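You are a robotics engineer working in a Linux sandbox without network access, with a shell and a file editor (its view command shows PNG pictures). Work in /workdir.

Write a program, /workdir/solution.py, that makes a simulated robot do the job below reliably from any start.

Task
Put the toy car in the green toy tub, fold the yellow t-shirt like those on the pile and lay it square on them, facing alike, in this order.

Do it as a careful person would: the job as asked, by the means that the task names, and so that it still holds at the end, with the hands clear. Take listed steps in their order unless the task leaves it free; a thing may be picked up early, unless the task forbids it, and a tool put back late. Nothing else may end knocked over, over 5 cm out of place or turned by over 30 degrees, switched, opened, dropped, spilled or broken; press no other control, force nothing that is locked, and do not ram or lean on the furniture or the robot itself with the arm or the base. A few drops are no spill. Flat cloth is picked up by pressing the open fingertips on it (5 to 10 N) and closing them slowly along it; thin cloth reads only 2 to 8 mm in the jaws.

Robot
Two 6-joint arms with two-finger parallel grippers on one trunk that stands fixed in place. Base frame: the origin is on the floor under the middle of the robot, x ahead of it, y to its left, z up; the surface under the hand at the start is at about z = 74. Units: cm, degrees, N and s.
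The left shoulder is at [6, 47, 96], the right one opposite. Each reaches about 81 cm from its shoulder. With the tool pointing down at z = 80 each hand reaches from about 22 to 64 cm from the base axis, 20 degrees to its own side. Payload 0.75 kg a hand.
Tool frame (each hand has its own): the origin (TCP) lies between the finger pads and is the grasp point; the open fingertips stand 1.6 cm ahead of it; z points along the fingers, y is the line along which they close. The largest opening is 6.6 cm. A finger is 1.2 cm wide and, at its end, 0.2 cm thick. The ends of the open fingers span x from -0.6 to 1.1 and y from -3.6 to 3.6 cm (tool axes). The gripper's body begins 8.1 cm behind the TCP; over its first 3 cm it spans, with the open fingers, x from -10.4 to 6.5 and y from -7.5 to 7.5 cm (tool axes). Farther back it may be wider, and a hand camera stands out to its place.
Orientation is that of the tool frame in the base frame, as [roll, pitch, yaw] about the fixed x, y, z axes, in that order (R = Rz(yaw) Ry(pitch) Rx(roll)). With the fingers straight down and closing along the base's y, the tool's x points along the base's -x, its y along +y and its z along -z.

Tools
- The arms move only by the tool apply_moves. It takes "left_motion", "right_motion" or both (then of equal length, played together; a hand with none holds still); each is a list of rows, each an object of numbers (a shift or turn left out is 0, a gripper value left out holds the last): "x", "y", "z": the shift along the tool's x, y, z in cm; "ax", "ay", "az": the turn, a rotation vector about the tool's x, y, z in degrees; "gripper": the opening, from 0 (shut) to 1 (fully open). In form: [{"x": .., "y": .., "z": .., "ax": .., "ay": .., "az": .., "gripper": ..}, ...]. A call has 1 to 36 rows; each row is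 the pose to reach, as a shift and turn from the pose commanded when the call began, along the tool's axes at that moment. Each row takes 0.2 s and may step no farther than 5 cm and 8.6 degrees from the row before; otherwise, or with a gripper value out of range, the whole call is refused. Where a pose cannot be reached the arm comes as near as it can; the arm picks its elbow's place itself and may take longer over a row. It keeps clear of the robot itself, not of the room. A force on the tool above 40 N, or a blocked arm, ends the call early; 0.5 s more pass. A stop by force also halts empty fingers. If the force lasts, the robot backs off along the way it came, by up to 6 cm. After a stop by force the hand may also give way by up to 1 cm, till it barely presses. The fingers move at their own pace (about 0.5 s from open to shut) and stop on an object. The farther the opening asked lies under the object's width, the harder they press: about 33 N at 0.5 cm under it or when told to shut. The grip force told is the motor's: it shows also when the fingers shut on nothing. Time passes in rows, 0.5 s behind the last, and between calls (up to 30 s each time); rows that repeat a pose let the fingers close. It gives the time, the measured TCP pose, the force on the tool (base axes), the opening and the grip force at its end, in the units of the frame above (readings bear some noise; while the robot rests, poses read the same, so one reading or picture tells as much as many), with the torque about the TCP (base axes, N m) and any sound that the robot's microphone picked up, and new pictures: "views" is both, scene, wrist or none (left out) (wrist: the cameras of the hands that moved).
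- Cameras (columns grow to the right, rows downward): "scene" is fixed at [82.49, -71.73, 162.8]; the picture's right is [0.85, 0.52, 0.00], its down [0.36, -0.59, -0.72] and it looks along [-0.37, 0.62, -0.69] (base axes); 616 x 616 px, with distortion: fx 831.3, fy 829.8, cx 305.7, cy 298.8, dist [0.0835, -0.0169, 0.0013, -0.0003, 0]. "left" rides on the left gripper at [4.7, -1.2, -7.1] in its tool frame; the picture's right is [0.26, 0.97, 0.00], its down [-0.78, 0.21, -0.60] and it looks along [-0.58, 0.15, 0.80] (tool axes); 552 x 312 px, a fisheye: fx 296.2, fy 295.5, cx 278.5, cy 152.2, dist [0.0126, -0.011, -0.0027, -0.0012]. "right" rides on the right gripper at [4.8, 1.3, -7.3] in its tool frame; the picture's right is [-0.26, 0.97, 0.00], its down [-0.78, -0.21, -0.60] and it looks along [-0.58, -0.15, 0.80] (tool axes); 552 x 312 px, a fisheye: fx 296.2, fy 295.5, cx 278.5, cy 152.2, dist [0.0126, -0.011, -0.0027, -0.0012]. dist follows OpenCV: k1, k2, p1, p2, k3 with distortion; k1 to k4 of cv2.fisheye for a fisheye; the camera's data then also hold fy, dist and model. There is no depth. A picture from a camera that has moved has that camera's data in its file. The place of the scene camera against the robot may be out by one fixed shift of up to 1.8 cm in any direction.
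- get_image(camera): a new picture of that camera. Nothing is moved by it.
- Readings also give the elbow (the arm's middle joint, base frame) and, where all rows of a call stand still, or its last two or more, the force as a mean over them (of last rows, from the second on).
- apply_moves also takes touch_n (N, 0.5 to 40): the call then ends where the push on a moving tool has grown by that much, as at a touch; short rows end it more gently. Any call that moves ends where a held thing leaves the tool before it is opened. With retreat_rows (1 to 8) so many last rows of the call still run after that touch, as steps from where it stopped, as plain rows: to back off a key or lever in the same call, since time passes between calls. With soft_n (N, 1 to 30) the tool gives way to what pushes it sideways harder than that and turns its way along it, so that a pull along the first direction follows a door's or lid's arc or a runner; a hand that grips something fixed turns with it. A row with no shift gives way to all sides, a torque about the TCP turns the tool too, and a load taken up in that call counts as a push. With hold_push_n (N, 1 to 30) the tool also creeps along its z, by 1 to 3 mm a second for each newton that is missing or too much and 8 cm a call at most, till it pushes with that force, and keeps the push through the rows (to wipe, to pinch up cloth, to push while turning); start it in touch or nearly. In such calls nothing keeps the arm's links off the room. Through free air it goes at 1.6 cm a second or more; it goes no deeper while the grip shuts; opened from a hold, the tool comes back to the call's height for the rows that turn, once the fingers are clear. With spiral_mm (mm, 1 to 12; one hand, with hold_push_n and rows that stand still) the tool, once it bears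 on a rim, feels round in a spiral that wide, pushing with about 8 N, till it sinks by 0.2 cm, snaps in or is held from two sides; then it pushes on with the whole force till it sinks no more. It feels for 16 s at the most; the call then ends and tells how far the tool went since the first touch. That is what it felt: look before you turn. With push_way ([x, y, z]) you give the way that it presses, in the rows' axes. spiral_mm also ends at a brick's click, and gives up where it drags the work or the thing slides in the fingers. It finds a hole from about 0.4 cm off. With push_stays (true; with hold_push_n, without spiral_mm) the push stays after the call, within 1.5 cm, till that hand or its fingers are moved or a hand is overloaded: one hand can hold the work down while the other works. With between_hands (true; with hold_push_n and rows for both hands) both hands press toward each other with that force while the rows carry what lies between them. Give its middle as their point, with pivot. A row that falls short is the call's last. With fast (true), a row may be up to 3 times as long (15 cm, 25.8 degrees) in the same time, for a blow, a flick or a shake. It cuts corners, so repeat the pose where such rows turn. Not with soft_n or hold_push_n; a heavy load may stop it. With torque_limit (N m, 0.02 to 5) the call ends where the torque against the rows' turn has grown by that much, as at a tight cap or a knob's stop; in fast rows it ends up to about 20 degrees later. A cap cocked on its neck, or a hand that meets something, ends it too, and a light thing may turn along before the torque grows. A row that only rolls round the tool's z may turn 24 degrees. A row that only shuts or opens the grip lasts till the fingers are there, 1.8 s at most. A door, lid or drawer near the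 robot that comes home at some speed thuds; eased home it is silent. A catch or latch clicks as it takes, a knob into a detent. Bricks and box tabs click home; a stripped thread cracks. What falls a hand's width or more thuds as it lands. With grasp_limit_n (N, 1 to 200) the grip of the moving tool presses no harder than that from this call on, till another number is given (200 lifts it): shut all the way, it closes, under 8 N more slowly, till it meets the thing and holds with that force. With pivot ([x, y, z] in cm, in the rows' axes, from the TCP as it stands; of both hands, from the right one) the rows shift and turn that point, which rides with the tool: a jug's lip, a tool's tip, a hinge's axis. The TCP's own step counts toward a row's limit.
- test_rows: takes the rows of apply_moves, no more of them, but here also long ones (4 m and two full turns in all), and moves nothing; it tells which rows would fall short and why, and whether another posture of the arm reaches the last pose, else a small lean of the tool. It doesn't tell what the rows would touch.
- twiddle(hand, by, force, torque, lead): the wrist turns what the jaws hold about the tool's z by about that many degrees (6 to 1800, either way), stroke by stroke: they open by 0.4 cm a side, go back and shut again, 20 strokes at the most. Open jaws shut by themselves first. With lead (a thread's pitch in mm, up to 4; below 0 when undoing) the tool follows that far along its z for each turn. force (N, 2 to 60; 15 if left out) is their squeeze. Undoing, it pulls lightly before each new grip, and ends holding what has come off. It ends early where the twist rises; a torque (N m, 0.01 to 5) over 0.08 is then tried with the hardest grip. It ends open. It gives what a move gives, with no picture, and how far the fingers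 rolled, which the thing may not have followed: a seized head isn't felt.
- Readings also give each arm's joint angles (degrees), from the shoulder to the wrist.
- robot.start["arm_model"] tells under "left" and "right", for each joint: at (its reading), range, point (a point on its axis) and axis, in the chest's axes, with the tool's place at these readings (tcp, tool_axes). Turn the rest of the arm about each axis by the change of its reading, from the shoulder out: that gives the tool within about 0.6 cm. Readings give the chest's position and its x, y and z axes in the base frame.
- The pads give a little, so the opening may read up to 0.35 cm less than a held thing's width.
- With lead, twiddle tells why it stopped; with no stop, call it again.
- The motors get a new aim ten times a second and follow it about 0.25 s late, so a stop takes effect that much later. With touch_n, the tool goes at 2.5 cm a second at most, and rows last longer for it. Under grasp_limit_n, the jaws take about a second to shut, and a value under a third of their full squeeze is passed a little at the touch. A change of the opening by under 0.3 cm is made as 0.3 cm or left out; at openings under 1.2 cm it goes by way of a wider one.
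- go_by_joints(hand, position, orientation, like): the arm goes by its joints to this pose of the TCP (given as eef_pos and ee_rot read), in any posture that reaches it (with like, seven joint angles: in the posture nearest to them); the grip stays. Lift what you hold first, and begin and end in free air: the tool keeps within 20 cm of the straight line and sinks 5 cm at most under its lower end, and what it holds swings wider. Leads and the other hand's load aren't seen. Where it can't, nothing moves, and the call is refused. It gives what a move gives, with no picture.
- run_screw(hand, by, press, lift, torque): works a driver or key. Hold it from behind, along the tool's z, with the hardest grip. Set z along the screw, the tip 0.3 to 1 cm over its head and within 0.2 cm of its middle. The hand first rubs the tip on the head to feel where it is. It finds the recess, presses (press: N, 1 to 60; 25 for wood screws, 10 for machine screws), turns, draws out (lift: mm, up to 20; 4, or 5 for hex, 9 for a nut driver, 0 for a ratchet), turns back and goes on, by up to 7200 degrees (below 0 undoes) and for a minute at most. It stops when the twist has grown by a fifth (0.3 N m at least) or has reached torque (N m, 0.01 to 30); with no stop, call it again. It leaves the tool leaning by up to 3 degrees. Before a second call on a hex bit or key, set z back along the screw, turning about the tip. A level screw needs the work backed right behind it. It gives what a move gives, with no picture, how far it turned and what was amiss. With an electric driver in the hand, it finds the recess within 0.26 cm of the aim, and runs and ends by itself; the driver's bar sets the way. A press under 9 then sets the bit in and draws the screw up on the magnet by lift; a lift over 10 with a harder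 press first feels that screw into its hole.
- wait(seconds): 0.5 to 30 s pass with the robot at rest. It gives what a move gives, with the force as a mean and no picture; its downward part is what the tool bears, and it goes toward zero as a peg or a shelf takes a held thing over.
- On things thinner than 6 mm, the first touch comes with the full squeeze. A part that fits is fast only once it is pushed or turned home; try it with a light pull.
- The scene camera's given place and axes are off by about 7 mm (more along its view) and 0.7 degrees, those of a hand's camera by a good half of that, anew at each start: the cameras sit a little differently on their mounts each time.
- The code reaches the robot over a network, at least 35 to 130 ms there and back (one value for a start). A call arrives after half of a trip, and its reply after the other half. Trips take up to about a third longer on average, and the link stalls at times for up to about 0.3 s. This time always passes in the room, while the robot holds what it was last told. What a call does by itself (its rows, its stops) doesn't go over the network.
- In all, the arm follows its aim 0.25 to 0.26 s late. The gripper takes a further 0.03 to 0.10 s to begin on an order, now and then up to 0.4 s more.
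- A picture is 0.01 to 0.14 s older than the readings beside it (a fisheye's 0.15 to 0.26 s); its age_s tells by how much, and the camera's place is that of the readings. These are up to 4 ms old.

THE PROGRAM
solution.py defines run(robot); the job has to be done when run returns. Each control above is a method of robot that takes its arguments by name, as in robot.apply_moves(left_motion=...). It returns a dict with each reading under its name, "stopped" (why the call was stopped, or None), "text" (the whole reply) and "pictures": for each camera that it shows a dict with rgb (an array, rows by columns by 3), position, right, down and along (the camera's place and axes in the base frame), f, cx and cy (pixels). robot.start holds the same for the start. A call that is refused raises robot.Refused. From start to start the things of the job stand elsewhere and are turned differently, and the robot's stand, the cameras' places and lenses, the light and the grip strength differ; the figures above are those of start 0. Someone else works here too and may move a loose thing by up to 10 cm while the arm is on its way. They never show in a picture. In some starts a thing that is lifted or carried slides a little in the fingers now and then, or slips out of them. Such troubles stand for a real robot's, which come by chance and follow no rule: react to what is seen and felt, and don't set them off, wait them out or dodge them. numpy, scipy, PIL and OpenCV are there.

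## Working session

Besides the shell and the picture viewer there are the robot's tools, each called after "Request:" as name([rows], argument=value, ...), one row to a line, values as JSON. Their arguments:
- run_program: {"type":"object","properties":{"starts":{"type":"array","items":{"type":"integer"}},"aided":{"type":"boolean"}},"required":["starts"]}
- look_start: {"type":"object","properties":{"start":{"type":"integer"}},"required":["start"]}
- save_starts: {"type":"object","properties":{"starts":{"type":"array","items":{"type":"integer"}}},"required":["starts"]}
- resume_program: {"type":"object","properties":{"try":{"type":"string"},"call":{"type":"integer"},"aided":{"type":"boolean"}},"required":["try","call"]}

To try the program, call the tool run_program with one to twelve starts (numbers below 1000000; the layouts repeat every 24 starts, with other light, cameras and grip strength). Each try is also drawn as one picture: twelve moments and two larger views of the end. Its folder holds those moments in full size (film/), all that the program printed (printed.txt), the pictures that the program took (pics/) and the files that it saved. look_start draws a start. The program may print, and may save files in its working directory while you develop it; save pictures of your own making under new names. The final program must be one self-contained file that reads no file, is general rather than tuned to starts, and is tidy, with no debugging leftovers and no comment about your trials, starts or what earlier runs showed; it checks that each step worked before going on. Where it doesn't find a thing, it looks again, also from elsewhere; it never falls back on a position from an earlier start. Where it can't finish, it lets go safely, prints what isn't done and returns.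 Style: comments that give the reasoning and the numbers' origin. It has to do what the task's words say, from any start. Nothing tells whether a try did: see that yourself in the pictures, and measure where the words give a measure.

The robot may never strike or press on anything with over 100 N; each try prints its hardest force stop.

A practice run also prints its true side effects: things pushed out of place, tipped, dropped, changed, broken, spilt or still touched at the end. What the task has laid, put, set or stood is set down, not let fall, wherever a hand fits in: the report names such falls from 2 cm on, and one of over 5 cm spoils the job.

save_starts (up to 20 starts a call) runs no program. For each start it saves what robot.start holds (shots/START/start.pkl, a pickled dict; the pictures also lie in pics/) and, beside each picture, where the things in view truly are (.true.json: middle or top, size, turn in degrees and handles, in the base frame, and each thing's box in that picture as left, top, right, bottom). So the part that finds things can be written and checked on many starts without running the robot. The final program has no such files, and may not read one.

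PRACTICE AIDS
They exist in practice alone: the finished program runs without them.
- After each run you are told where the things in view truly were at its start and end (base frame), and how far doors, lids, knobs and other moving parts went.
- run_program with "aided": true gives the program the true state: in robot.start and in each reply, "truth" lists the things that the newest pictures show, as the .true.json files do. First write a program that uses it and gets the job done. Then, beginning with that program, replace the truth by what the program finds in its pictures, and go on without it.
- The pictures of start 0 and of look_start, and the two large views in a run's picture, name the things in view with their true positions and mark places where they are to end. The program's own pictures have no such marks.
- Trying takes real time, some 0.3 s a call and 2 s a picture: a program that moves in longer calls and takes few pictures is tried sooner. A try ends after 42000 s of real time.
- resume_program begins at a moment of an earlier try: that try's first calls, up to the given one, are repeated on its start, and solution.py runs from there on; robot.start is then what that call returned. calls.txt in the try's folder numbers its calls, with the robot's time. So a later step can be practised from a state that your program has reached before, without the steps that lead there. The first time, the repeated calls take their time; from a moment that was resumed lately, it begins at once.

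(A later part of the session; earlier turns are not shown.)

```bash
cd /workdir && cat -n dev/src/e_shirt.py | sed -n 250,450p
```

```text
   250	    def turn_corner(self, side, edge, opening):
   251	        """Turn the corner of the hem, which reaches out to `edge`, onto the back."""
   252	        shirt, a = self.shirt, P['ca', side]
   253	        start = self.pinch(shirt.at(a, side * (edge - self.MARGIN - opening / 2)), shirt.yaw, opening)
   254	        if start is not None:
   255	            end = shirt.at(a + P['cd', side], side * (P['cb', side] + opening - 4.5), TABLE + 3)
   256	            self.lead(self.turn_over(start, end, 3, (shirt.yaw, shirt.yaw), side * 60), step=1.5)
   257	            self.let_go()
   258	
   259	    def turn_sleeve(self, side, overview, opening):
   260	        edge = self.track(overview, self.look_at(32, side * 15, 38))
   261	        sleeve, share = register(SLEEVES[side], edge, self.shirt)
   262	        log('SLEEVE', self.shirt.local(sleeve.at(30, side * 23)), sleeve.yaw - self.shirt.yaw, share)  #DEV
   263	        low, high = np.abs(SHIRT[3:5])
   264	        for along in np.arange(0.8, 0.35, -0.05):       # nearer the armpit if the arm is too short
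   265	            cuff = Frame(low + along * (high - low), azimuth(high - low))
   266	            grasp, inner = cuff.at(0, -self.MARGIN - opening / 2), cuff.at(0, -self.MARGIN - opening)
   267	            point = sleeve.at(grasp[0], side * grasp[1])
   268	            if self.distance(point) < self.REACH + 1:
   269	                break
   270	        log('ALONG', along, np.linalg.norm((point - self.arm.shoulder)[:2]))  #DEV
   271	        start = self.pinch(point, sleeve.yaw + side * cuff.yaw, opening)
   272	        if start is not None:
   273	            end = self.shirt.at(inner[0] + P['sd', side], side * (2 * P['bf', side] - inner[1]), TABLE + 3.6)
   274	            yaws = self.shirt.yaw + side * cuff.yaw * np.array([1, -1])
   275	            self.lead(self.turn_over(start, end, 0.23 * np.linalg.norm(end - start), yaws, side * 60))
   276	            self.let_go()
   277	
   278	    def draw_near(self):
   279	        """Slide the shirt to the right until its left cuff is in reach, or the pile is near.
   280	        The hand draws at the folded edge, level with the shirt's middle: pushed cloth buckles."""
   281	        for _ in range(2):
   282	            cuff = (self.shirt.at(32, 22) - self.arm.shoulder)[:2]
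   283	            needed = cuff[1] - np.sqrt(max(self.REACH ** 2 - cuff[0] ** 2, 0))
   284	            corners = self.shirt.local([self.pile.at(a, b) for a, b in FOLDED])
   285	            room = -corners[:, 1].max() - PILE.width / 2 - 3.5
   286	            log('DRAG needed', needed, 'room', room)  #DEV
   287	            way = min(needed, room)
   288	            if way < 2.5:
   289	                return
   290	            self.slide(Frame(self.shirt.origin - [0, way], self.shirt.yaw), (21.2, -6.5, CLOTH), 90)
   291	            self.track(self.look_at(19, 4))
   292	
   293	    def measure_strip(self):
   294	        """Put the shirt's frame on the axis of the folded strip. Returns how far off its neck is."""
   295	        view = self.look_at(17, 0)
   296	        edge = seen_edge([view], "yellow", CLOTH + 0.2)
   297	        strip = centred(edge, self.shirt, STATIONS)
   298	        hem, neck = end_of(edge, strip, -1, (0, 4)), end_of(edge, strip, 1, (0, 3))
   299	        if np.isnan(hem + neck):
   300	            raise Unfinished("the ends of the folded strip were not seen")
   301	        self.shirt = strip.moved(hem, 0)
   302	        log('STRIP', self.shirt.origin, strip.yaw, 'neck', neck - hem, 'width', (side_profile(edge, self.shirt, 1, STATIONS) + side_profile(edge, self.shirt, -1, STATIONS)).round(1).tolist()); dev_top('strip', view, self.shirt); dev_truth('yellow t-shirt', self.shirt)  #DEV
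   303	        return neck - hem
   304	
   305	    def fold_hem(self):
   306	        """Lead the hem up to the collar."""
   307	        opening = P['hw']
   308	        bite = opening / 2 - 0.9
   309	        for _ in range(6):
   310	            neck, strip = self.measure_strip(), self.shirt
   311	            if neck < 30:
   312	                self.shirt = strip.moved(neck / 2, 0)
   313	                return
   314	            crowded = STAND[0] + 10.1 - strip.at(bite, 0)[0]        # room for the gripper's body
   315	            if crowded > 0:
   316	                self.slide(strip.moved(crowded + 1, 0), (30, 0, TABLE + 1), 0)
   317	                continue
   318	            start = self.pinch(strip.at(bite, P['hy']), strip.yaw + 90, opening, 7, -5)
   319	            if start is not None:
   320	                self.turn_hem(strip.moved(0, P['hy'] + P['hb']), strip.local(start)[0], neck - P['hd'] - bite)
   321	                log('SLID', strip.local(TRUTH['yellow t-shirt']['neck'])[0] - neck if TRUTH else 0)  #DEV
   322	            bite, opening = bite + 1.0, JAWS
   323	        raise Unfinished("the hem could not be folded up")
   324	
   325	    def turn_hem(self, strip, start, goal):
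   326	        """Lead the held hem along the strip in a high arch, from which it hangs straight."""
   327	        def pose(a, height, most=70):
   328	            """The fingers point back along the trailing cloth as far as the reach allows. They turn
   329	            about the hem's own line alone: any twist flips one of its corners over."""
   330	            tip = strip.at(a, 0, TABLE + height)
   331	            turns = (tool(strip.yaw + 90, 0, roll) for roll in range(most, -62, -2))
   332	            return next(((tip, axes) for axes in turns if self.arm.reaches(tip, axes)), None)
   333	
   334	        span = goal - start
   335	        arch = [pose(start + span * t, 0.3 + 3.7 * t + min(12 * min(1, 1.3 * np.sin(np.pi * t)), t * span),
   336	                     int(70 * min(1, 5 * t))) for t in np.linspace(0, 1, 17)[1:]]
   337	        arch = [step for step in arch + [pose(goal, 3)] if step]
   338	        log('ARCH', [(round(np.degrees(np.arctan2(-w[1][:, 2] @ strip.ahead, -w[1][2, 2]))), round(np.degrees(np.arcsin(-w[1][2, 0]))), round(np.degrees(np.arcsin(-w[1][:, 0] @ strip.ahead)))) for w in [self.arm.goal()] + arch[1::2]])  #DEV
   339	        self.lead(arch, step=1.5)
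   340	        # The pinched ridge would fall back on itself, so the opening fingers sweep it on forward.
   341	        self.arm.move(pose(goal + 1.2, 3) or arch[-1], opening=3.0, step=0.6, rest=1)
   342	        sweep = [pose(goal + a, height) for a, height in ((3, 3), (4.5, 3), (6, 3), (7, 8))]
   343	        log('SWEEP', [bool(x) for x in sweep], len(arch))  #DEV
   344	        self.arm.move(*[step for step in sweep if step], step=1.2)
   345	
   346	    def measure_packet(self, height, name='packet'):
   347	        """Find the folded shirt: its frame then lies at its middle. Returns its length and width."""
   348	        view = self.arm.look(self.shirt.at(0, 0, height), self.shirt.yaw, 44, 5)
   349	        self.edge = seen_edge([view], "yellow", height)
   350	        points = self.edge[0][np.linalg.norm(self.edge[0] - self.shirt.origin, axis=1) < 28]
   351	        if len(points) < 100:
   352	            raise Unfinished("the folded shirt was lost from sight")
   353	        self.shirt, length, width = enclosing(points, self.shirt.yaw)
   354	        log('PACKET', self.shirt.origin, self.shirt.yaw, 'size', length, width); dev_truth('yellow t-shirt', self.shirt)  #DEV
   355	        dev_top(name, view, self.shirt, (-18, 18, -18, 18), height, .1)  #DEV
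   356	        return length, width
   357	
   358	    def line_up(self):
   359	        """Slide the packet until it lies beside the pile, like the left page of an open book."""
   360	        for tries_left in (3, 2, 1, 0):
   361	            length, width = self.measure_packet(TABLE + 1, 'packet' if tries_left == 3 else 'lined')
   362	            wanted, packet = self.target.moved(length / 2 - P['a0'], P['D']), self.shirt
   363	            turn = wrap(wanted.yaw - packet.yaw)
   364	            log('LINE', wanted.local(packet.origin), -turn)  #DEV
   365	            if not tries_left or (np.all(np.abs(wanted.local(packet.origin)) < [0.8, 2.0]) and abs(turn) < 3):
   366	                return length, width
   367	            self.slide(wanted, (-4.5, 0, TABLE + 1.2), 0)
   368	
   369	    def put_on_pile(self):
   370	        for depth in P['gd'] + np.array([0, 1, 1.5, 2]):        # the deeper the grip, the more it creases
   371	            length, width = self.line_up()
   372	            along = P['ga'] - length / 2
   373	            out = np.nanmin([width / 2, *side_profile(self.edge, self.shirt, 1, [along])])
   374	            log('OUT', out, width / 2)  #DEV
   375	            start = self.scoop(self.shirt.moved(along, out), depth, 7 if depth < 3 else 4)
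   376	            if start is not None and self.page_turn(start, self.shirt.local(start)[1]):
   377	                return
   378	        raise Unfinished("the folded shirt could not be taken up")
   379	
   380	    def page_turn(self, start, offset):
   381	        """Turn the packet, held `offset` left of its middle, over onto the pile, like a page.
   382	        Returns whether it got there."""
   383	        arm, pile = self.arm, self.target
   384	        a, b = pile.local(start)
   385	        # A lean that the reach asked for is kept, or the packet would be twisted in its plane.
   386	        # Over 20 degrees of it would lead the wrist through its stretched posture.
   387	        lean = min(20.0, np.degrees(np.arcsin(arm.goal()[1][:, 2] @ pile.ahead)))
   388	
   389	        def pose(along, across, height, roll):
   390	            tip = pile.at(along, across, TABLE + height)
   391	            # Fingers that can't roll so far out press the cloth down on the pile, so they stay higher.
   392	            lost = abs(roll - rolled(arm.stance(tip, pile.yaw, roll, lean, 8)))
   393	            return arm.stance(tip + 1.3 * lost / 55 * UP, pile.yaw, roll, lean, 8)
   394	
   395	        # Going 2.2 too far and back unrolls the edge, but only fingers that lie flat push it back.
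   396	        grip = P['ga'] - P['a0']
   397	        flat = np.clip((rolled(pose(grip, -offset - 0.7, 8.5, 55)) - 25) / 20, 0, 1)
   398	        far = -offset - 0.2 - 0.85 * flat
   399	        marks = [(b, 4.5, -40), (b - 4, 8.5, 10), (b - 12, 10.5, 55), (6, 12.5, 55), (-1, 12, 55),
   400	                 (far, 8.8, 55), (far + 2.2 * flat, 7.5, 55)]
   401	        way = [pose(a + (grip - a) * min(1, k / 3), *mark) for k, mark in enumerate(marks)]
   402	        log('BEYOND', 2.2 * flat)  #DEV
   403	        log('ROLLS', [round(np.degrees(np.arcsin(w[1][2, 1]))) for w in way], 'lean', lean, 'offset', offset)  #DEV
   404	        log('TWIST', round(pile.yaw), [round(np.degrees(np.arctan2(w[1][:, 2] @ pile.ahead, -w[1][:, 0] @ pile.ahead))) for w in [arm.goal()] + way], 'yaw', [round(np.degrees(np.arcsin(w[1][:, 1] @ pile.ahead))) for w in [arm.goal()] + way], 'roll', [round(np.degrees(np.arcsin(w[1][2, 1]))) for w in way[3:]])  #DEV
   405	        arrived = self.lead(way, step=1.5) or pile.local(arm.pose()[0])[1] < 0
   406	        log('END off', pile.local(arm.pose()[0]), arm.pose()[0][2] - TABLE, arm.opening())  #DEV
   407	        # The lower finger stays where it is as the jaws open, lest it drag the lower half out.
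   408	        tip, axes = arm.goal()
   409	        tip = tip + 1.6 * np.sign(axes[2, 1]) * axes[:, 1]
   410	        arm.move((tip, axes), opening=4.0, step=1.2, rest=2)
   411	        arm.move(*[arm.raised((tip - out * pile.left, axes), tip[2] + up) for out, up in ((3, 0.5), (4, 6))], step=1.5)
   412	        return arrived
   413	
   414	    def square_up(self):
   415	        """Smooth the edge by which the shirt was held, and check how it lies."""
   416	        pile, top = self.pile, TABLE + 5.2
   417	        for strokes in range(3):
   418	            self.shirt = pile
   419	            length, width = self.measure_packet(top, 'laid')
   420	            off, turn = pile.local(self.shirt.origin)[1], wrap(self.shirt.yaw - pile.yaw)
   421	            view = self.arm.picture(); edge = seen_edge([view], "yellow", top)  #DEV
   422	            log('RESULT', pile.local(self.shirt.origin), turn, 'size', length, width, 'corners', [], 'LR', 0, 0); dev_truth('folded blue t-shirt')  #DEV
   423	            dev_top('end', view, pile, (-18, 18, -18, 18), TABLE + 5.2, .1, MARKS)  #DEV
   424	            dev_side('side', self.arm.look(pile.at(0, 0, TABLE + 5), pile.yaw - 70, 30, 66), pile.at(0, 0, TABLE + 4), 16)  #DEV
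   425	            log('SIDES', *[side_profile(edge, pile, side, np.arange(-8., 9, 4)).round(1).tolist() for side in (1, -1)], 'ends', end_of(edge, pile, -1), end_of(edge, pile, 1, (0, 3)))  #DEV
   426	            if strokes == 2 or off < (1.0 if strokes else -0.8):
   427	                break
   428	            # The upper half follows a third of a stroke; one near its end turns it. Long ones wrinkle it.
   429	            self.stroke(1 + np.clip(0.6 * turn, -4, 5), np.clip(2.2 + 1.5 * off, 1.5, 3.5))
   430	        corners = pile.local([self.shirt.at(a * length / 2, b * width / 2) for a in (-1, 1) for b in (-1, 1)])
   431	        worst = np.abs(np.abs(corners) - FOLDED.max(0)).max()
   432	        log('WORST', worst)  #DEV
   433	        if worst > 2.5:
   434	            raise Unfinished("an edge lies %.1f cm off the pile's" % worst)
   435	
   436	    def stroke(self, along, length):
   437	        """Draw the open fingertips lightly over the shirt's right edge, 1.4 over the pile's top."""
   438	        def pose(out, height):
   439	            return self.arm.level_stance(self.pile.at(along, -5 - out, TABLE + height), self.pile.yaw + 90)
   440	
   441	        self.arm.travel(pose(0, 10), opening=JAWS)
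   442	        self.arm.move(pose(0, 7.5), step=1.5, rest=1)
   443	        height = 5.6 + np.clip(TABLE + 7.5 - self.arm.pose()[0][2], -0.3, 1.5)      # allow for the sag
   444	        self.arm.move(pose(0, height), step=1.0, rest=1)
   445	        log('STROKE', along, length, height, self.arm.pose()[0][2] - TABLE)  #DEV
   446	        self.arm.move(pose(length, height), step=0.8)
   447	        self.arm.move(pose(length, 11), step=1.5)
```

```bash
cd /workdir && cp -r dev/src dev/src_058 && cat dev/rot.py && python3 dev/rot.py 058 && python3 dev/rot.py 056 && ls; ls -d */ | head; cat dev/sv.py dev/fk.sh
```

```text
import glob,re,ast,sys,numpy as np
rows=[]
for run in sys.argv[1:]:
  for d in glob.glob(f'/workdir/runs/{run}_start*'):
    L=open(d+'/log.txt').read().split('\n'); g=lambda k:[l[len(k):].strip() for l in L if l.startswith(k)]
    n=lambda s:[float(x) for x in re.findall(r'-?\d+\.?\d*',s)]
    if not g('RESULT'): continue
    P=ast.literal_eval(g('PARAMS')[0]); pile=n(g('PILE')[-1]); r=n(g('RESULT')[0]); e=n(g('END off')[-1]); ln=n(g('LINE')[-1]); ro=n(g('ROLLS')[-1]) if g('ROLLS') else []
    pk=[n(x) for x in g('PACKET')]; k=len(g('RESULT')); last=pk[-k-1]
    B=[ast.literal_eval(x) for x in g('  TRUTH folded blue t-shirt')]; b0,b1=B[0],B[-k]; c,s=np.cos(np.radians(pile[2])),np.sin(np.radians(pile[2])); dv=np.array([[c,s],[-s,c]])@(np.array(b1['centre'])-b0['centre'])[:2]
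    tz=[re.search(r"'top_z': ([\d.]+)",x)[1] for x in g('  TRUTH yellow t-shirt')][-k]
    rows.append((pile[2],'%s_%-3s L%-2d yaw %3.0f(%+.0f) D%d ln %4.1f pk %.1f %.1f|res %4.1f %4.1f rot %4.1f %.1f %.1f z%s|blue %4.1f %4.1f %3.0f|n%d %s'%(run,d.split('start')[-1],int(d.split('start')[-1])%24,pile[2],pile[2]-b0['yaw']-90,P['D'],ln[2],*last[3:5],*r[:5],tz,*dv,b1['yaw']-b0['yaw'],len(g('LINE')),' '.join('%s=%g'%(k if isinstance(k,str) else '%s%+d'%k,P[k]) for k in P.get('show',())))))
for r in sorted(rows): print(r[1])
058_156 L12 yaw -20(+1) D24 ln  1.0 pk 22.7 17.4|res -0.6  0.8 rot  8.5 21.9 17.5 z82.6|blue  0.1 -0.8   6|n3 cd-1=-0.4 cd+1=-1.2 sd+1=0.4
058_167 L23 yaw -19(+2) D24 ln  2.5 pk 23.6 17.0|res  0.0  0.7 rot  0.0 22.7 18.0 z83.9|blue  0.0  0.0   0|n2 cd-1=-1.2 cd+1=-1.2 sd+1=-0.3
058_144 L0  yaw -19(+0) D24 ln  1.0 pk 22.7 16.8|res -0.1  0.5 rot  0.0 22.3 17.2 z82.5|blue  0.0  0.0   0|n3 cd-1=-1.2 cd+1=-1.2 sd+1=-0.3
058_163 L19 yaw -13(+1) D24 ln  2.0 pk 24.6 18.2|res  0.6  0.7 rot -3.0 22.5 18.6 z83.2|blue  0.0  0.0   0|n2 cd-1=-0.4 cd+1=-0.4 sd+1=0.4
058_153 L9  yaw -12(+1) D24 ln  2.0 pk 23.2 17.0|res  0.0 -1.2 rot  0.5 21.6 18.7 z83.0|blue  0.0  0.0   0|n2 cd-1=-1.2 cd+1=-1.2 sd+1=0.4
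058_164 L20 yaw   3(+1) D24 ln -0.0 pk 23.2 17.5|res  0.1  0.8 rot  2.0 21.8 19.2 z83.8|blue  0.0  0.0   0|n2 cd-1=-0.4 cd+1=-1.2 sd+1=0.4
058_161 L17 yaw   8(+1) D24 ln -0.0 pk 23.4 16.1|res  0.2  0.3 rot  2.0 21.8 19.0 z82.7|blue  0.0  0.0   0|n2 cd-1=-1.2 cd+1=-1.2 sd+1=-0.3
058_150 L6  yaw   8(+1) D24 ln -1.5 pk 23.1 17.2|res -0.2  0.4 rot -0.5 22.1 19.0 z82.3|blue  0.2 -1.0   4|n2 cd-1=-0.4 cd+1=-1.2 sd+1=0.4
058_145 L1  yaw   9(+1) D24 ln -0.5 pk 23.0 16.7|res  0.7 -0.1 rot -3.5 20.9 18.2 z82.6|blue  0.0  0.0   0|n3 cd-1=-1.2 cd+1=-0.4 sd+1=0.4
058_162 L18 yaw  15(+2) D24 ln -0.0 pk 24.6 18.4|res -0.1  1.2 rot  4.0 21.5 18.6 z83.1|blue  0.1 -0.7   2|n2 cd-1=-1.2 cd+1=-0.4 sd+1=0.4
058_147 L3  yaw  19(+1) D24 ln  1.0 pk 24.8 18.7|res  0.4 -0.1 rot  5.5 23.4 19.1 z82.6|blue  0.0  0.0   0|n2 cd-1=-1.2 cd+1=-1.2 sd+1=0.4
058_165 L21 yaw  19(+0) D24 ln -1.0 pk 23.4 18.1|res  0.4  0.9 rot  4.0 21.9 19.4 z82.0|blue  0.0  0.0   0|n3 cd-1=-1.2 cd+1=-0.4 sd+1=0.4
056_108 L12 yaw -20(+0) D24 ln  1.5 pk 24.6 17.9|res -0.6  1.1 rot  9.5 23.3 18.7 z81.9|blue  0.1 -0.7   5|n2 hw=6.6 hy=0.8 hb=-0.5
056_96  L0  yaw -18(+1) D24 ln  2.0 pk 24.1 17.4|res -0.0  1.1 rot -4.0 22.1 19.1 z84.1|blue  0.0  0.0   0|n2 hw=5.8 hy=0 hb=0
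056_115 L19 yaw -13(+1) D24 ln  2.5 pk 24.5 18.3|res  0.1  0.2 rot -2.0 22.0 20.5 z83.1|blue  0.0  0.0   0|n2 hw=6.6 hy=0.8 hb=0
056_106 L10 yaw  -5(+0) D24 ln -0.0 pk 23.5 17.4|res -0.1 -0.1 rot  1.5 22.5 18.0 z82.9|blue  0.0  0.0   0|n2 hw=5 hy=0.8 hb=0
056_111 L15 yaw   4(+1) D24 ln  1.0 pk 23.8 18.1|res -0.1  1.2 rot  3.0 21.8 18.8 z82.4|blue  0.0  0.0   1|n2 hw=5 hy=0 hb=-0.5
056_103 L7  yaw   5(+1) D24 ln -0.0 pk 23.3 17.9|res  0.2  0.7 rot -0.5 21.5 18.9 z82.6|blue  0.0  0.0   1|n2 hw=5 hy=0 hb=0
056_97  L1  yaw   9(+1) D24 ln -0.5 pk 23.4 17.6|res  0.0  2.0 rot -3.5 20.6 17.6 z82.8|blue  0.0  0.0   0|n2 hw=5.8 hy=0.8 hb=0
056_118 L22 yaw  14(+1) D24 ln  0.5 pk 23.4 17.5|res  0.7  1.9 rot  2.5 21.6 18.8 z81.7|blue  0.0  0.0   0|n2 hw=5.8 hy=0.8 hb=-0.5
056_114 L18 yaw  14(+1) D24 ln -0.5 pk 23.4 17.8|res  0.3  0.5 rot  1.5 22.2 20.0 z81.8|blue  0.0  0.0   0|n2 hw=5 hy=0.8 hb=0
056_99  L3  yaw  19(+1) D24 ln -0.0 pk 24.2 17.5|res  0.5  1.8 rot  3.5 21.9 18.1 z83.0|blue  0.0  0.0   0|n2 hw=5.8 hy=0.8 hb=-0.5
056_107 L11 yaw  28(+1) D24 ln -1.5 pk 24.1 16.9|res  0.9  1.6 rot -1.5 21.6 19.3 z82.3|blue -0.0 -0.7   1|n2 hw=5.8 hy=0.8 hb=-0.5
dev
pics
runs
shots
solution.py
start0
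dev/
pics/
runs/
shots/
start0/
import cv2,glob,numpy as np,sys
run=sys.argv[1]; ss=sys.argv[2:] or sorted(int(d.split('start')[1]) for d in glob.glob(f'/workdir/runs/{run}_start*'))
cols=[]
for s in ss:
    d=f'/workdir/runs/{run}_start{s}/'; g=lambda n:sorted(glob.glob(d+f'top_*_{n}.png'))
    if not g('packet'): continue
    k=g('packet')[0]; st=[f for f in g('strip') if f<k]
    L=[l for l in open(d+'log.txt') if l.startswith('STRIP')]; i=max(j for j,l in enumerate(L) if float(l.split('neck ')[1].split()[0])>30)
    ims=[cv2.imread(st[i])[25:335,105:245]]+[cv2.imread(f)[35:325,50:310] for f in [k]+g('end')[:1]+g('end')[-1:]]
    ims=[cv2.resize(x,(165,int(165*x.shape[0]/x.shape[1])),interpolation=cv2.INTER_AREA if x.shape[1]>165 else cv2.INTER_CUBIC) for x in ims]
    while len(ims)<4: ims.append(ims[-1]*0)
    c=np.vstack(ims).astype(float); c=np.clip((c/np.percentile(c[...,2],95))**1.3*225,0,255).astype(np.uint8)
    cv2.putText(c,str(s),(3,16),0,.6,(255,255,255),2); cols.append(c)
cv2.imwrite('/workdir/dev/s.jpg',np.hstack(cols),[1,92])
#!/bin/bash
# dry run of solution.py on the given layouts (default all), in parallel; prints warnings and chosen log lines
L=${L:-$(seq 0 23)}
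echo $L | tr ' ' '\n' | xargs -P $(nproc) -I{} sh -c 'FK=/tmp/fk/{} OMP_NUM_THREADS=1 OPENBLAS_NUM_THREADS=1 python3 /workdir/dev/fake.py {} > /tmp/fk/out{}.txt 2>&1'
for n in $L; do echo "$(tail -4 /tmp/fk/out$n.txt | tr '\n' ' ') $(grep -hE "${1:-NOT DONE}" /tmp/fk/$n/log.txt 2>/dev/null | tr '\n' ' ')" | cut -c1-260; done
```

```bash
cd /workdir && for d in runs/058_start* runs/056_start*; do s=${d##*start}; echo "$s L$((s%24)) $(grep ^TWIST $d/log.txt | tail -1 | cut -c1-70) | $(grep ^RESULT $d/log.txt | cut -c1-60 | tr '\n' ' ') $(grep ^STROKE $d/log.txt | tr '\n' ' ') $(grep ^WORST $d/log.txt)"; done
```

```text
144 L0 TWIST -23 [22, 20, 20, 20, 20, 20, 20, 20] yaw [-1, 0, 0, 0, 0, 0, 0,  | RESULT [-0.12  0.54] 0.0 size 22.31 17.17 corners [] LR 0 0 RESULT [-0.04 -0.27] -4.0 size 21.98 17.16 corners [] LR 0 0  STROKE 1.0 3.01 5.89 5.74  WORST 1.43
145 L1 TWIST 11 [0, 0, 0, 0, 0, 4, 5, 4] yaw [0, 0, 0, 0, 0, -6, -4, -3] roll | RESULT [ 0.68 -0.08] -3.5 size 20.87 18.23 corners [] LR 0 0 RESULT [ 0.64 -0.6 ] -3.5 size 21.13 18.1 corners [] LR 0 0  STROKE -1.1 2.08 5.57 5.79  WORST 1.5
147 L3 TWIST 22 [2, 2, 2, 2, 2, 2, 4, 5] yaw [0, 0, 0, 0, 0, 0, -1, -2] roll  | RESULT [ 0.43 -0.09] 5.5 size 23.38 19.11 corners [] LR 0 0 RESULT [ 0.44 -0.33] 5.5 size 23.45 18.78 corners [] LR 0 0  STROKE 4.3 2.06 5.78 5.86  WORST 2.16
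150 L6 TWIST 10 [-1, -1, -1, -1, 2, 3, 5, 5] yaw [1, 0, 0, 0, -4, -2, -1, -1] | RESULT [-0.22  0.38] -0.5 size 22.06 19.0 corners [] LR 0 0 RESULT [ 0.18 -0.25] -1.5 size 22.02 19.17 corners [] LR 0 0  STROKE 0.7 2.77 5.64 5.73  WORST 1.17
153 L9 TWIST -14 [8, 8, 8, 8, 8, 8, 8, 8] yaw [-1, 0, 0, 0, 0, 0, 0, 0] roll  | RESULT [ 0.04 -1.23] 0.5 size 21.58 18.67 corners [] LR 0 0   WORST 1.71
156 L12 TWIST -25 [37, 20, 20, 20, 20, 20, 20, 20] yaw [-7, 0, 0, 0, 0, 0, 0,  | RESULT [-0.64  0.85] 8.5 size 21.9 17.51 corners [] LR 0 0 RESULT [-0.64  0.63] 7.0 size 22.15 17.61 corners [] LR 0 0  STROKE 6.0 3.48 5.5 5.62  WORST 2.19
161 L17 TWIST 9 [0, 0, 0, 0, 0, 4, 6, 4] yaw [0, 0, 0, 0, 0, -4, -3, -3] roll  | RESULT [0.18 0.31] 2.0 size 21.81 18.99 corners [] LR 0 0 RESULT [ 0.48 -0.15] 0.0 size 22.19 18.29 corners [] LR 0 0  STROKE 2.2 2.66 5.53 5.88  WORST 0.72
162 L18 TWIST 18 [0, 0, 0, 0, 0, 0, 1, 0] yaw [0, 0, 0, 0, 0, 0, -1, 0] roll [ | RESULT [-0.06  1.22] 4.0 size 21.49 18.58 corners [] LR 0 0 RESULT [0.56 0.18] 3.5 size 22.73 18.99 corners [] LR 0 0  STROKE 3.4 3.5 5.53 5.83  WORST 1.64
163 L19 TWIST -16 [2, 2, 2, 2, 2, 2, 2, 2] yaw [-1, 0, 0, 0, 0, 0, 0, 0] roll  | RESULT [0.64 0.71] -3.0 size 22.53 18.56 corners [] LR 0 0 RESULT [0.44 0.08] -6.0 size 21.71 18.28 corners [] LR 0 0  STROKE -0.8 3.26 5.52 5.72  WORST 1.45
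164 L20 TWIST 4 [0, 0, 0, 0, 0, 0, 0, 0] yaw [1, 0, 0, 0, 0, 0, 0, 0] roll [55 | RESULT [0.06 0.75] 2.0 size 21.84 19.21 corners [] LR 0 0 RESULT [0.21 0.58] -0.5 size 22.36 19.39 corners [] LR 0 0  STROKE 2.2 3.32 5.38 5.55  WORST 1.42
165 L21 TWIST 22 [-1, -1, -1, -1, -1, -1, -1, -1] yaw [0, 0, 0, 0, 0, 0, 0, 0] | RESULT [0.37 0.94] 4.0 size 21.91 19.39 corners [] LR 0 0 RESULT [0.48 0.72] 4.0 size 22.1 19.72 corners [] LR 0 0  STROKE 3.4 3.5 5.54 5.67  WORST 2.37
167 L23 TWIST -24 [10, 10, 10, 10, 10, 10, 10, 10] yaw [-1, 0, 0, 0, 0, 0, 0,  | RESULT [0.04 0.69] 0.0 size 22.66 18.04 corners [] LR 0 0 RESULT [ 0.34 -0.62] -7.0 size 22.43 17.83 corners [] LR 0 0  STROKE 1.0 3.23 5.33 5.65  WORST 2.09
102 L6  |   
103 L7 TWIST 6 [10, 10, 10, 10, 10, 10, 14, 14] yaw [0, 0, 0, 0, 0, 0, -4, -4 | RESULT [0.24 0.65] -0.5 size 21.46 18.88 corners [[-0.4, -0. RESULT [ 0.52 -0.37] 0.0 size 21.95 18.62 corners [[-0.5, 0.  STROKE -1 3.47 -0.26 5.61 STROKE [ 1.09 -7.33] 5.12  
106 L10 TWIST -6 [0, 0, 0, 0, 0, 0, 1, 0] yaw [-1, 0, 0, 0, 0, 0, -1, 0] roll  | RESULT [-0.07 -0.08] 1.5 size 22.46 18.04 corners [[0.1, 0.4 RESULT [-0.   -0.71] 0.5 size 22.75 17.89 corners [[0.3, 0.8  STROKE -1 2.06 0.06 5.69 STROKE [ 1.22 -5.59] 5.31  
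107 L11 TWIST 31 [-1, -1, -1, -1, 1, 1, 2, 2] yaw [1, 0, 0, 0, -2, -1, -1, -1] | RESULT [0.87 1.57] -1.5 size 21.63 19.34 corners [[-0.8, -1. RESULT [1.02 1.02] -2.0 size 22.01 19.6 corners [[-0.7, -0.6 RESULT [1.11 0.82] -3.0 size 22.18 19.32 corners [[-0.5, -0.  STROKE -1 5.0 -0.3 5.75 STROKE [ 1.45 -9.19] 5.12 STROKE -1 3.98 -0.27 5.65 STROKE [ 1.59 -8.28] 5.27  
108 L12 TWIST -25 [39, 22, 20, 20, 20, 20, 20, 20] yaw [-8, 2, 0, 0, 0, 0, 0,  | RESULT [-0.64  1.05] 9.5 size 23.29 18.69 corners [[-0.4, 1. RESULT [-0.45  0.09] 8.5 size 23.53 18.05 corners [[-0.2, 1. RESULT [-0.35 -0.51] 7.0 size 23.33 18.47 corners [[-0.2, 2.  STROKE -1 5.0 -0.08 5.58 STROKE [ 1.11 -9.21] 5.35 STROKE -1 3.9 0.04 5.71 STROKE [ 1.35 -7.97] 5.34  
111 L15 TWIST 5 [1, 1, 1, 1, 1, 1, 1, 1] yaw [-1, 0, 0, 0, 0, 0, 0, 0] roll [5 | RESULT [-0.1   1.18] 3.0 size 21.75 18.81 corners [[-0.5, -0 RESULT [0.4  0.19] 4.0 size 22.68 19.17 corners [[-0.8, 1.2]  STROKE -1 4.88 0.07 5.68 STROKE [ 0.85 -8.68] 5.15  
114 L18 TWIST 17 [-1, -1, -1, -1, -1, -1, 0, -1] yaw [0, 0, 0, 0, 0, 0, -1, 0] | RESULT [0.27 0.51] 1.5 size 22.21 20.0 corners [[-0.4, 0.8], RESULT [0.46 0.03] 0.0 size 22.5 19.88 corners [[-0.2, 0.9],  STROKE -1 3.6 -0.29 5.64 STROKE [ 1.49 -6.98] 5.2  
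115 L19 TWIST -15 [2, 2, 2, 2, 2, 2, 2, 2] yaw [-1, 0, 0, 0, 0, 0, 0, 0] roll  | RESULT [0.05 0.24] -2.0 size 21.98 20.49 corners [[0.3, 0.6] RESULT [ 0.53 -0.36] -1.5 size 23.0 19.92 corners [[0.2, 1.0  STROKE -1 3.1 -0.1 5.94 STROKE [ 1.29 -6.35] 5.63  
118 L22 TWIST 17 [0, 0, 0, 0, 2, 4, 4, 4] yaw [0, 0, 0, 0, -3, -2, -1, -1] rol | RESULT [0.67 1.89] 2.5 size 21.58 18.77 corners [[-1.3, -1.0 RESULT [0.8  0.84] 1.0 size 21.7 18.82 corners [[-1.1, -0.2] RESULT [0.99 0.21] -2.0 size 21.49 19.26 corners [[-0.9, 0.0  STROKE -1 5.0 -0.19 5.57 STROKE [ 1.5  -9.25] 4.82 STROKE -1 3.88 -0.05 5.62 STROKE [ 1.66 -7.92] 4.98  
96 L0 TWIST -22 [26, 20, 20, 20, 20, 20, 20, 20] yaw [-2, 0, 0, 0, 0, 0, 0,  | RESULT [-0.01  1.07] -4.0 size 22.09 19.15 corners [[0.7, -1 RESULT [0.41 0.33] 0.5 size 22.84 18.36 corners [[-0.1, -0.1 RESULT [ 0.53 -0.64] -0.5 size 22.98 17.85 corners [[0.0, 0.  STROKE -1 5.0 0.02 5.85 STROKE [ 0.59 -9.06] 5.03 STROKE -1 4.82 -0.15 5.82 STROKE [ 0.59 -8.79] 5.22  
97 L1 TWIST 11 [0, 0, 0, 0, 0, 3, 4, 5] yaw [0, 0, 0, 0, 0, -4, -3, -5] roll | RESULT [0.04 1.98] -3.5 size 20.61 17.57 corners [[-0.2, -2. RESULT [0.46 1.48] -3.5 size 21.52 17.67 corners [[-0.2, -2.  STROKE -1 5.0 0.15 5.75 STROKE [ 0.85 -9.11] 5.06 STROKE -1 nan 0.13 5.68  
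99 L3 TWIST 22 [1, 1, 1, 1, 1, 1, 4, 5] yaw [1, 0, 0, 0, 0, 0, -2, -4] roll  | RESULT [0.49 1.84] 3.5 size 21.93 18.06 corners [[-1.1, -1.2 RESULT [0.86 0.5 ] 2.5 size 22.27 18.26 corners [[-1.1, 0.1]  STROKE -1 5.0 -0.15 5.98 STROKE [ 1.22 -9.09] 5.15  
```

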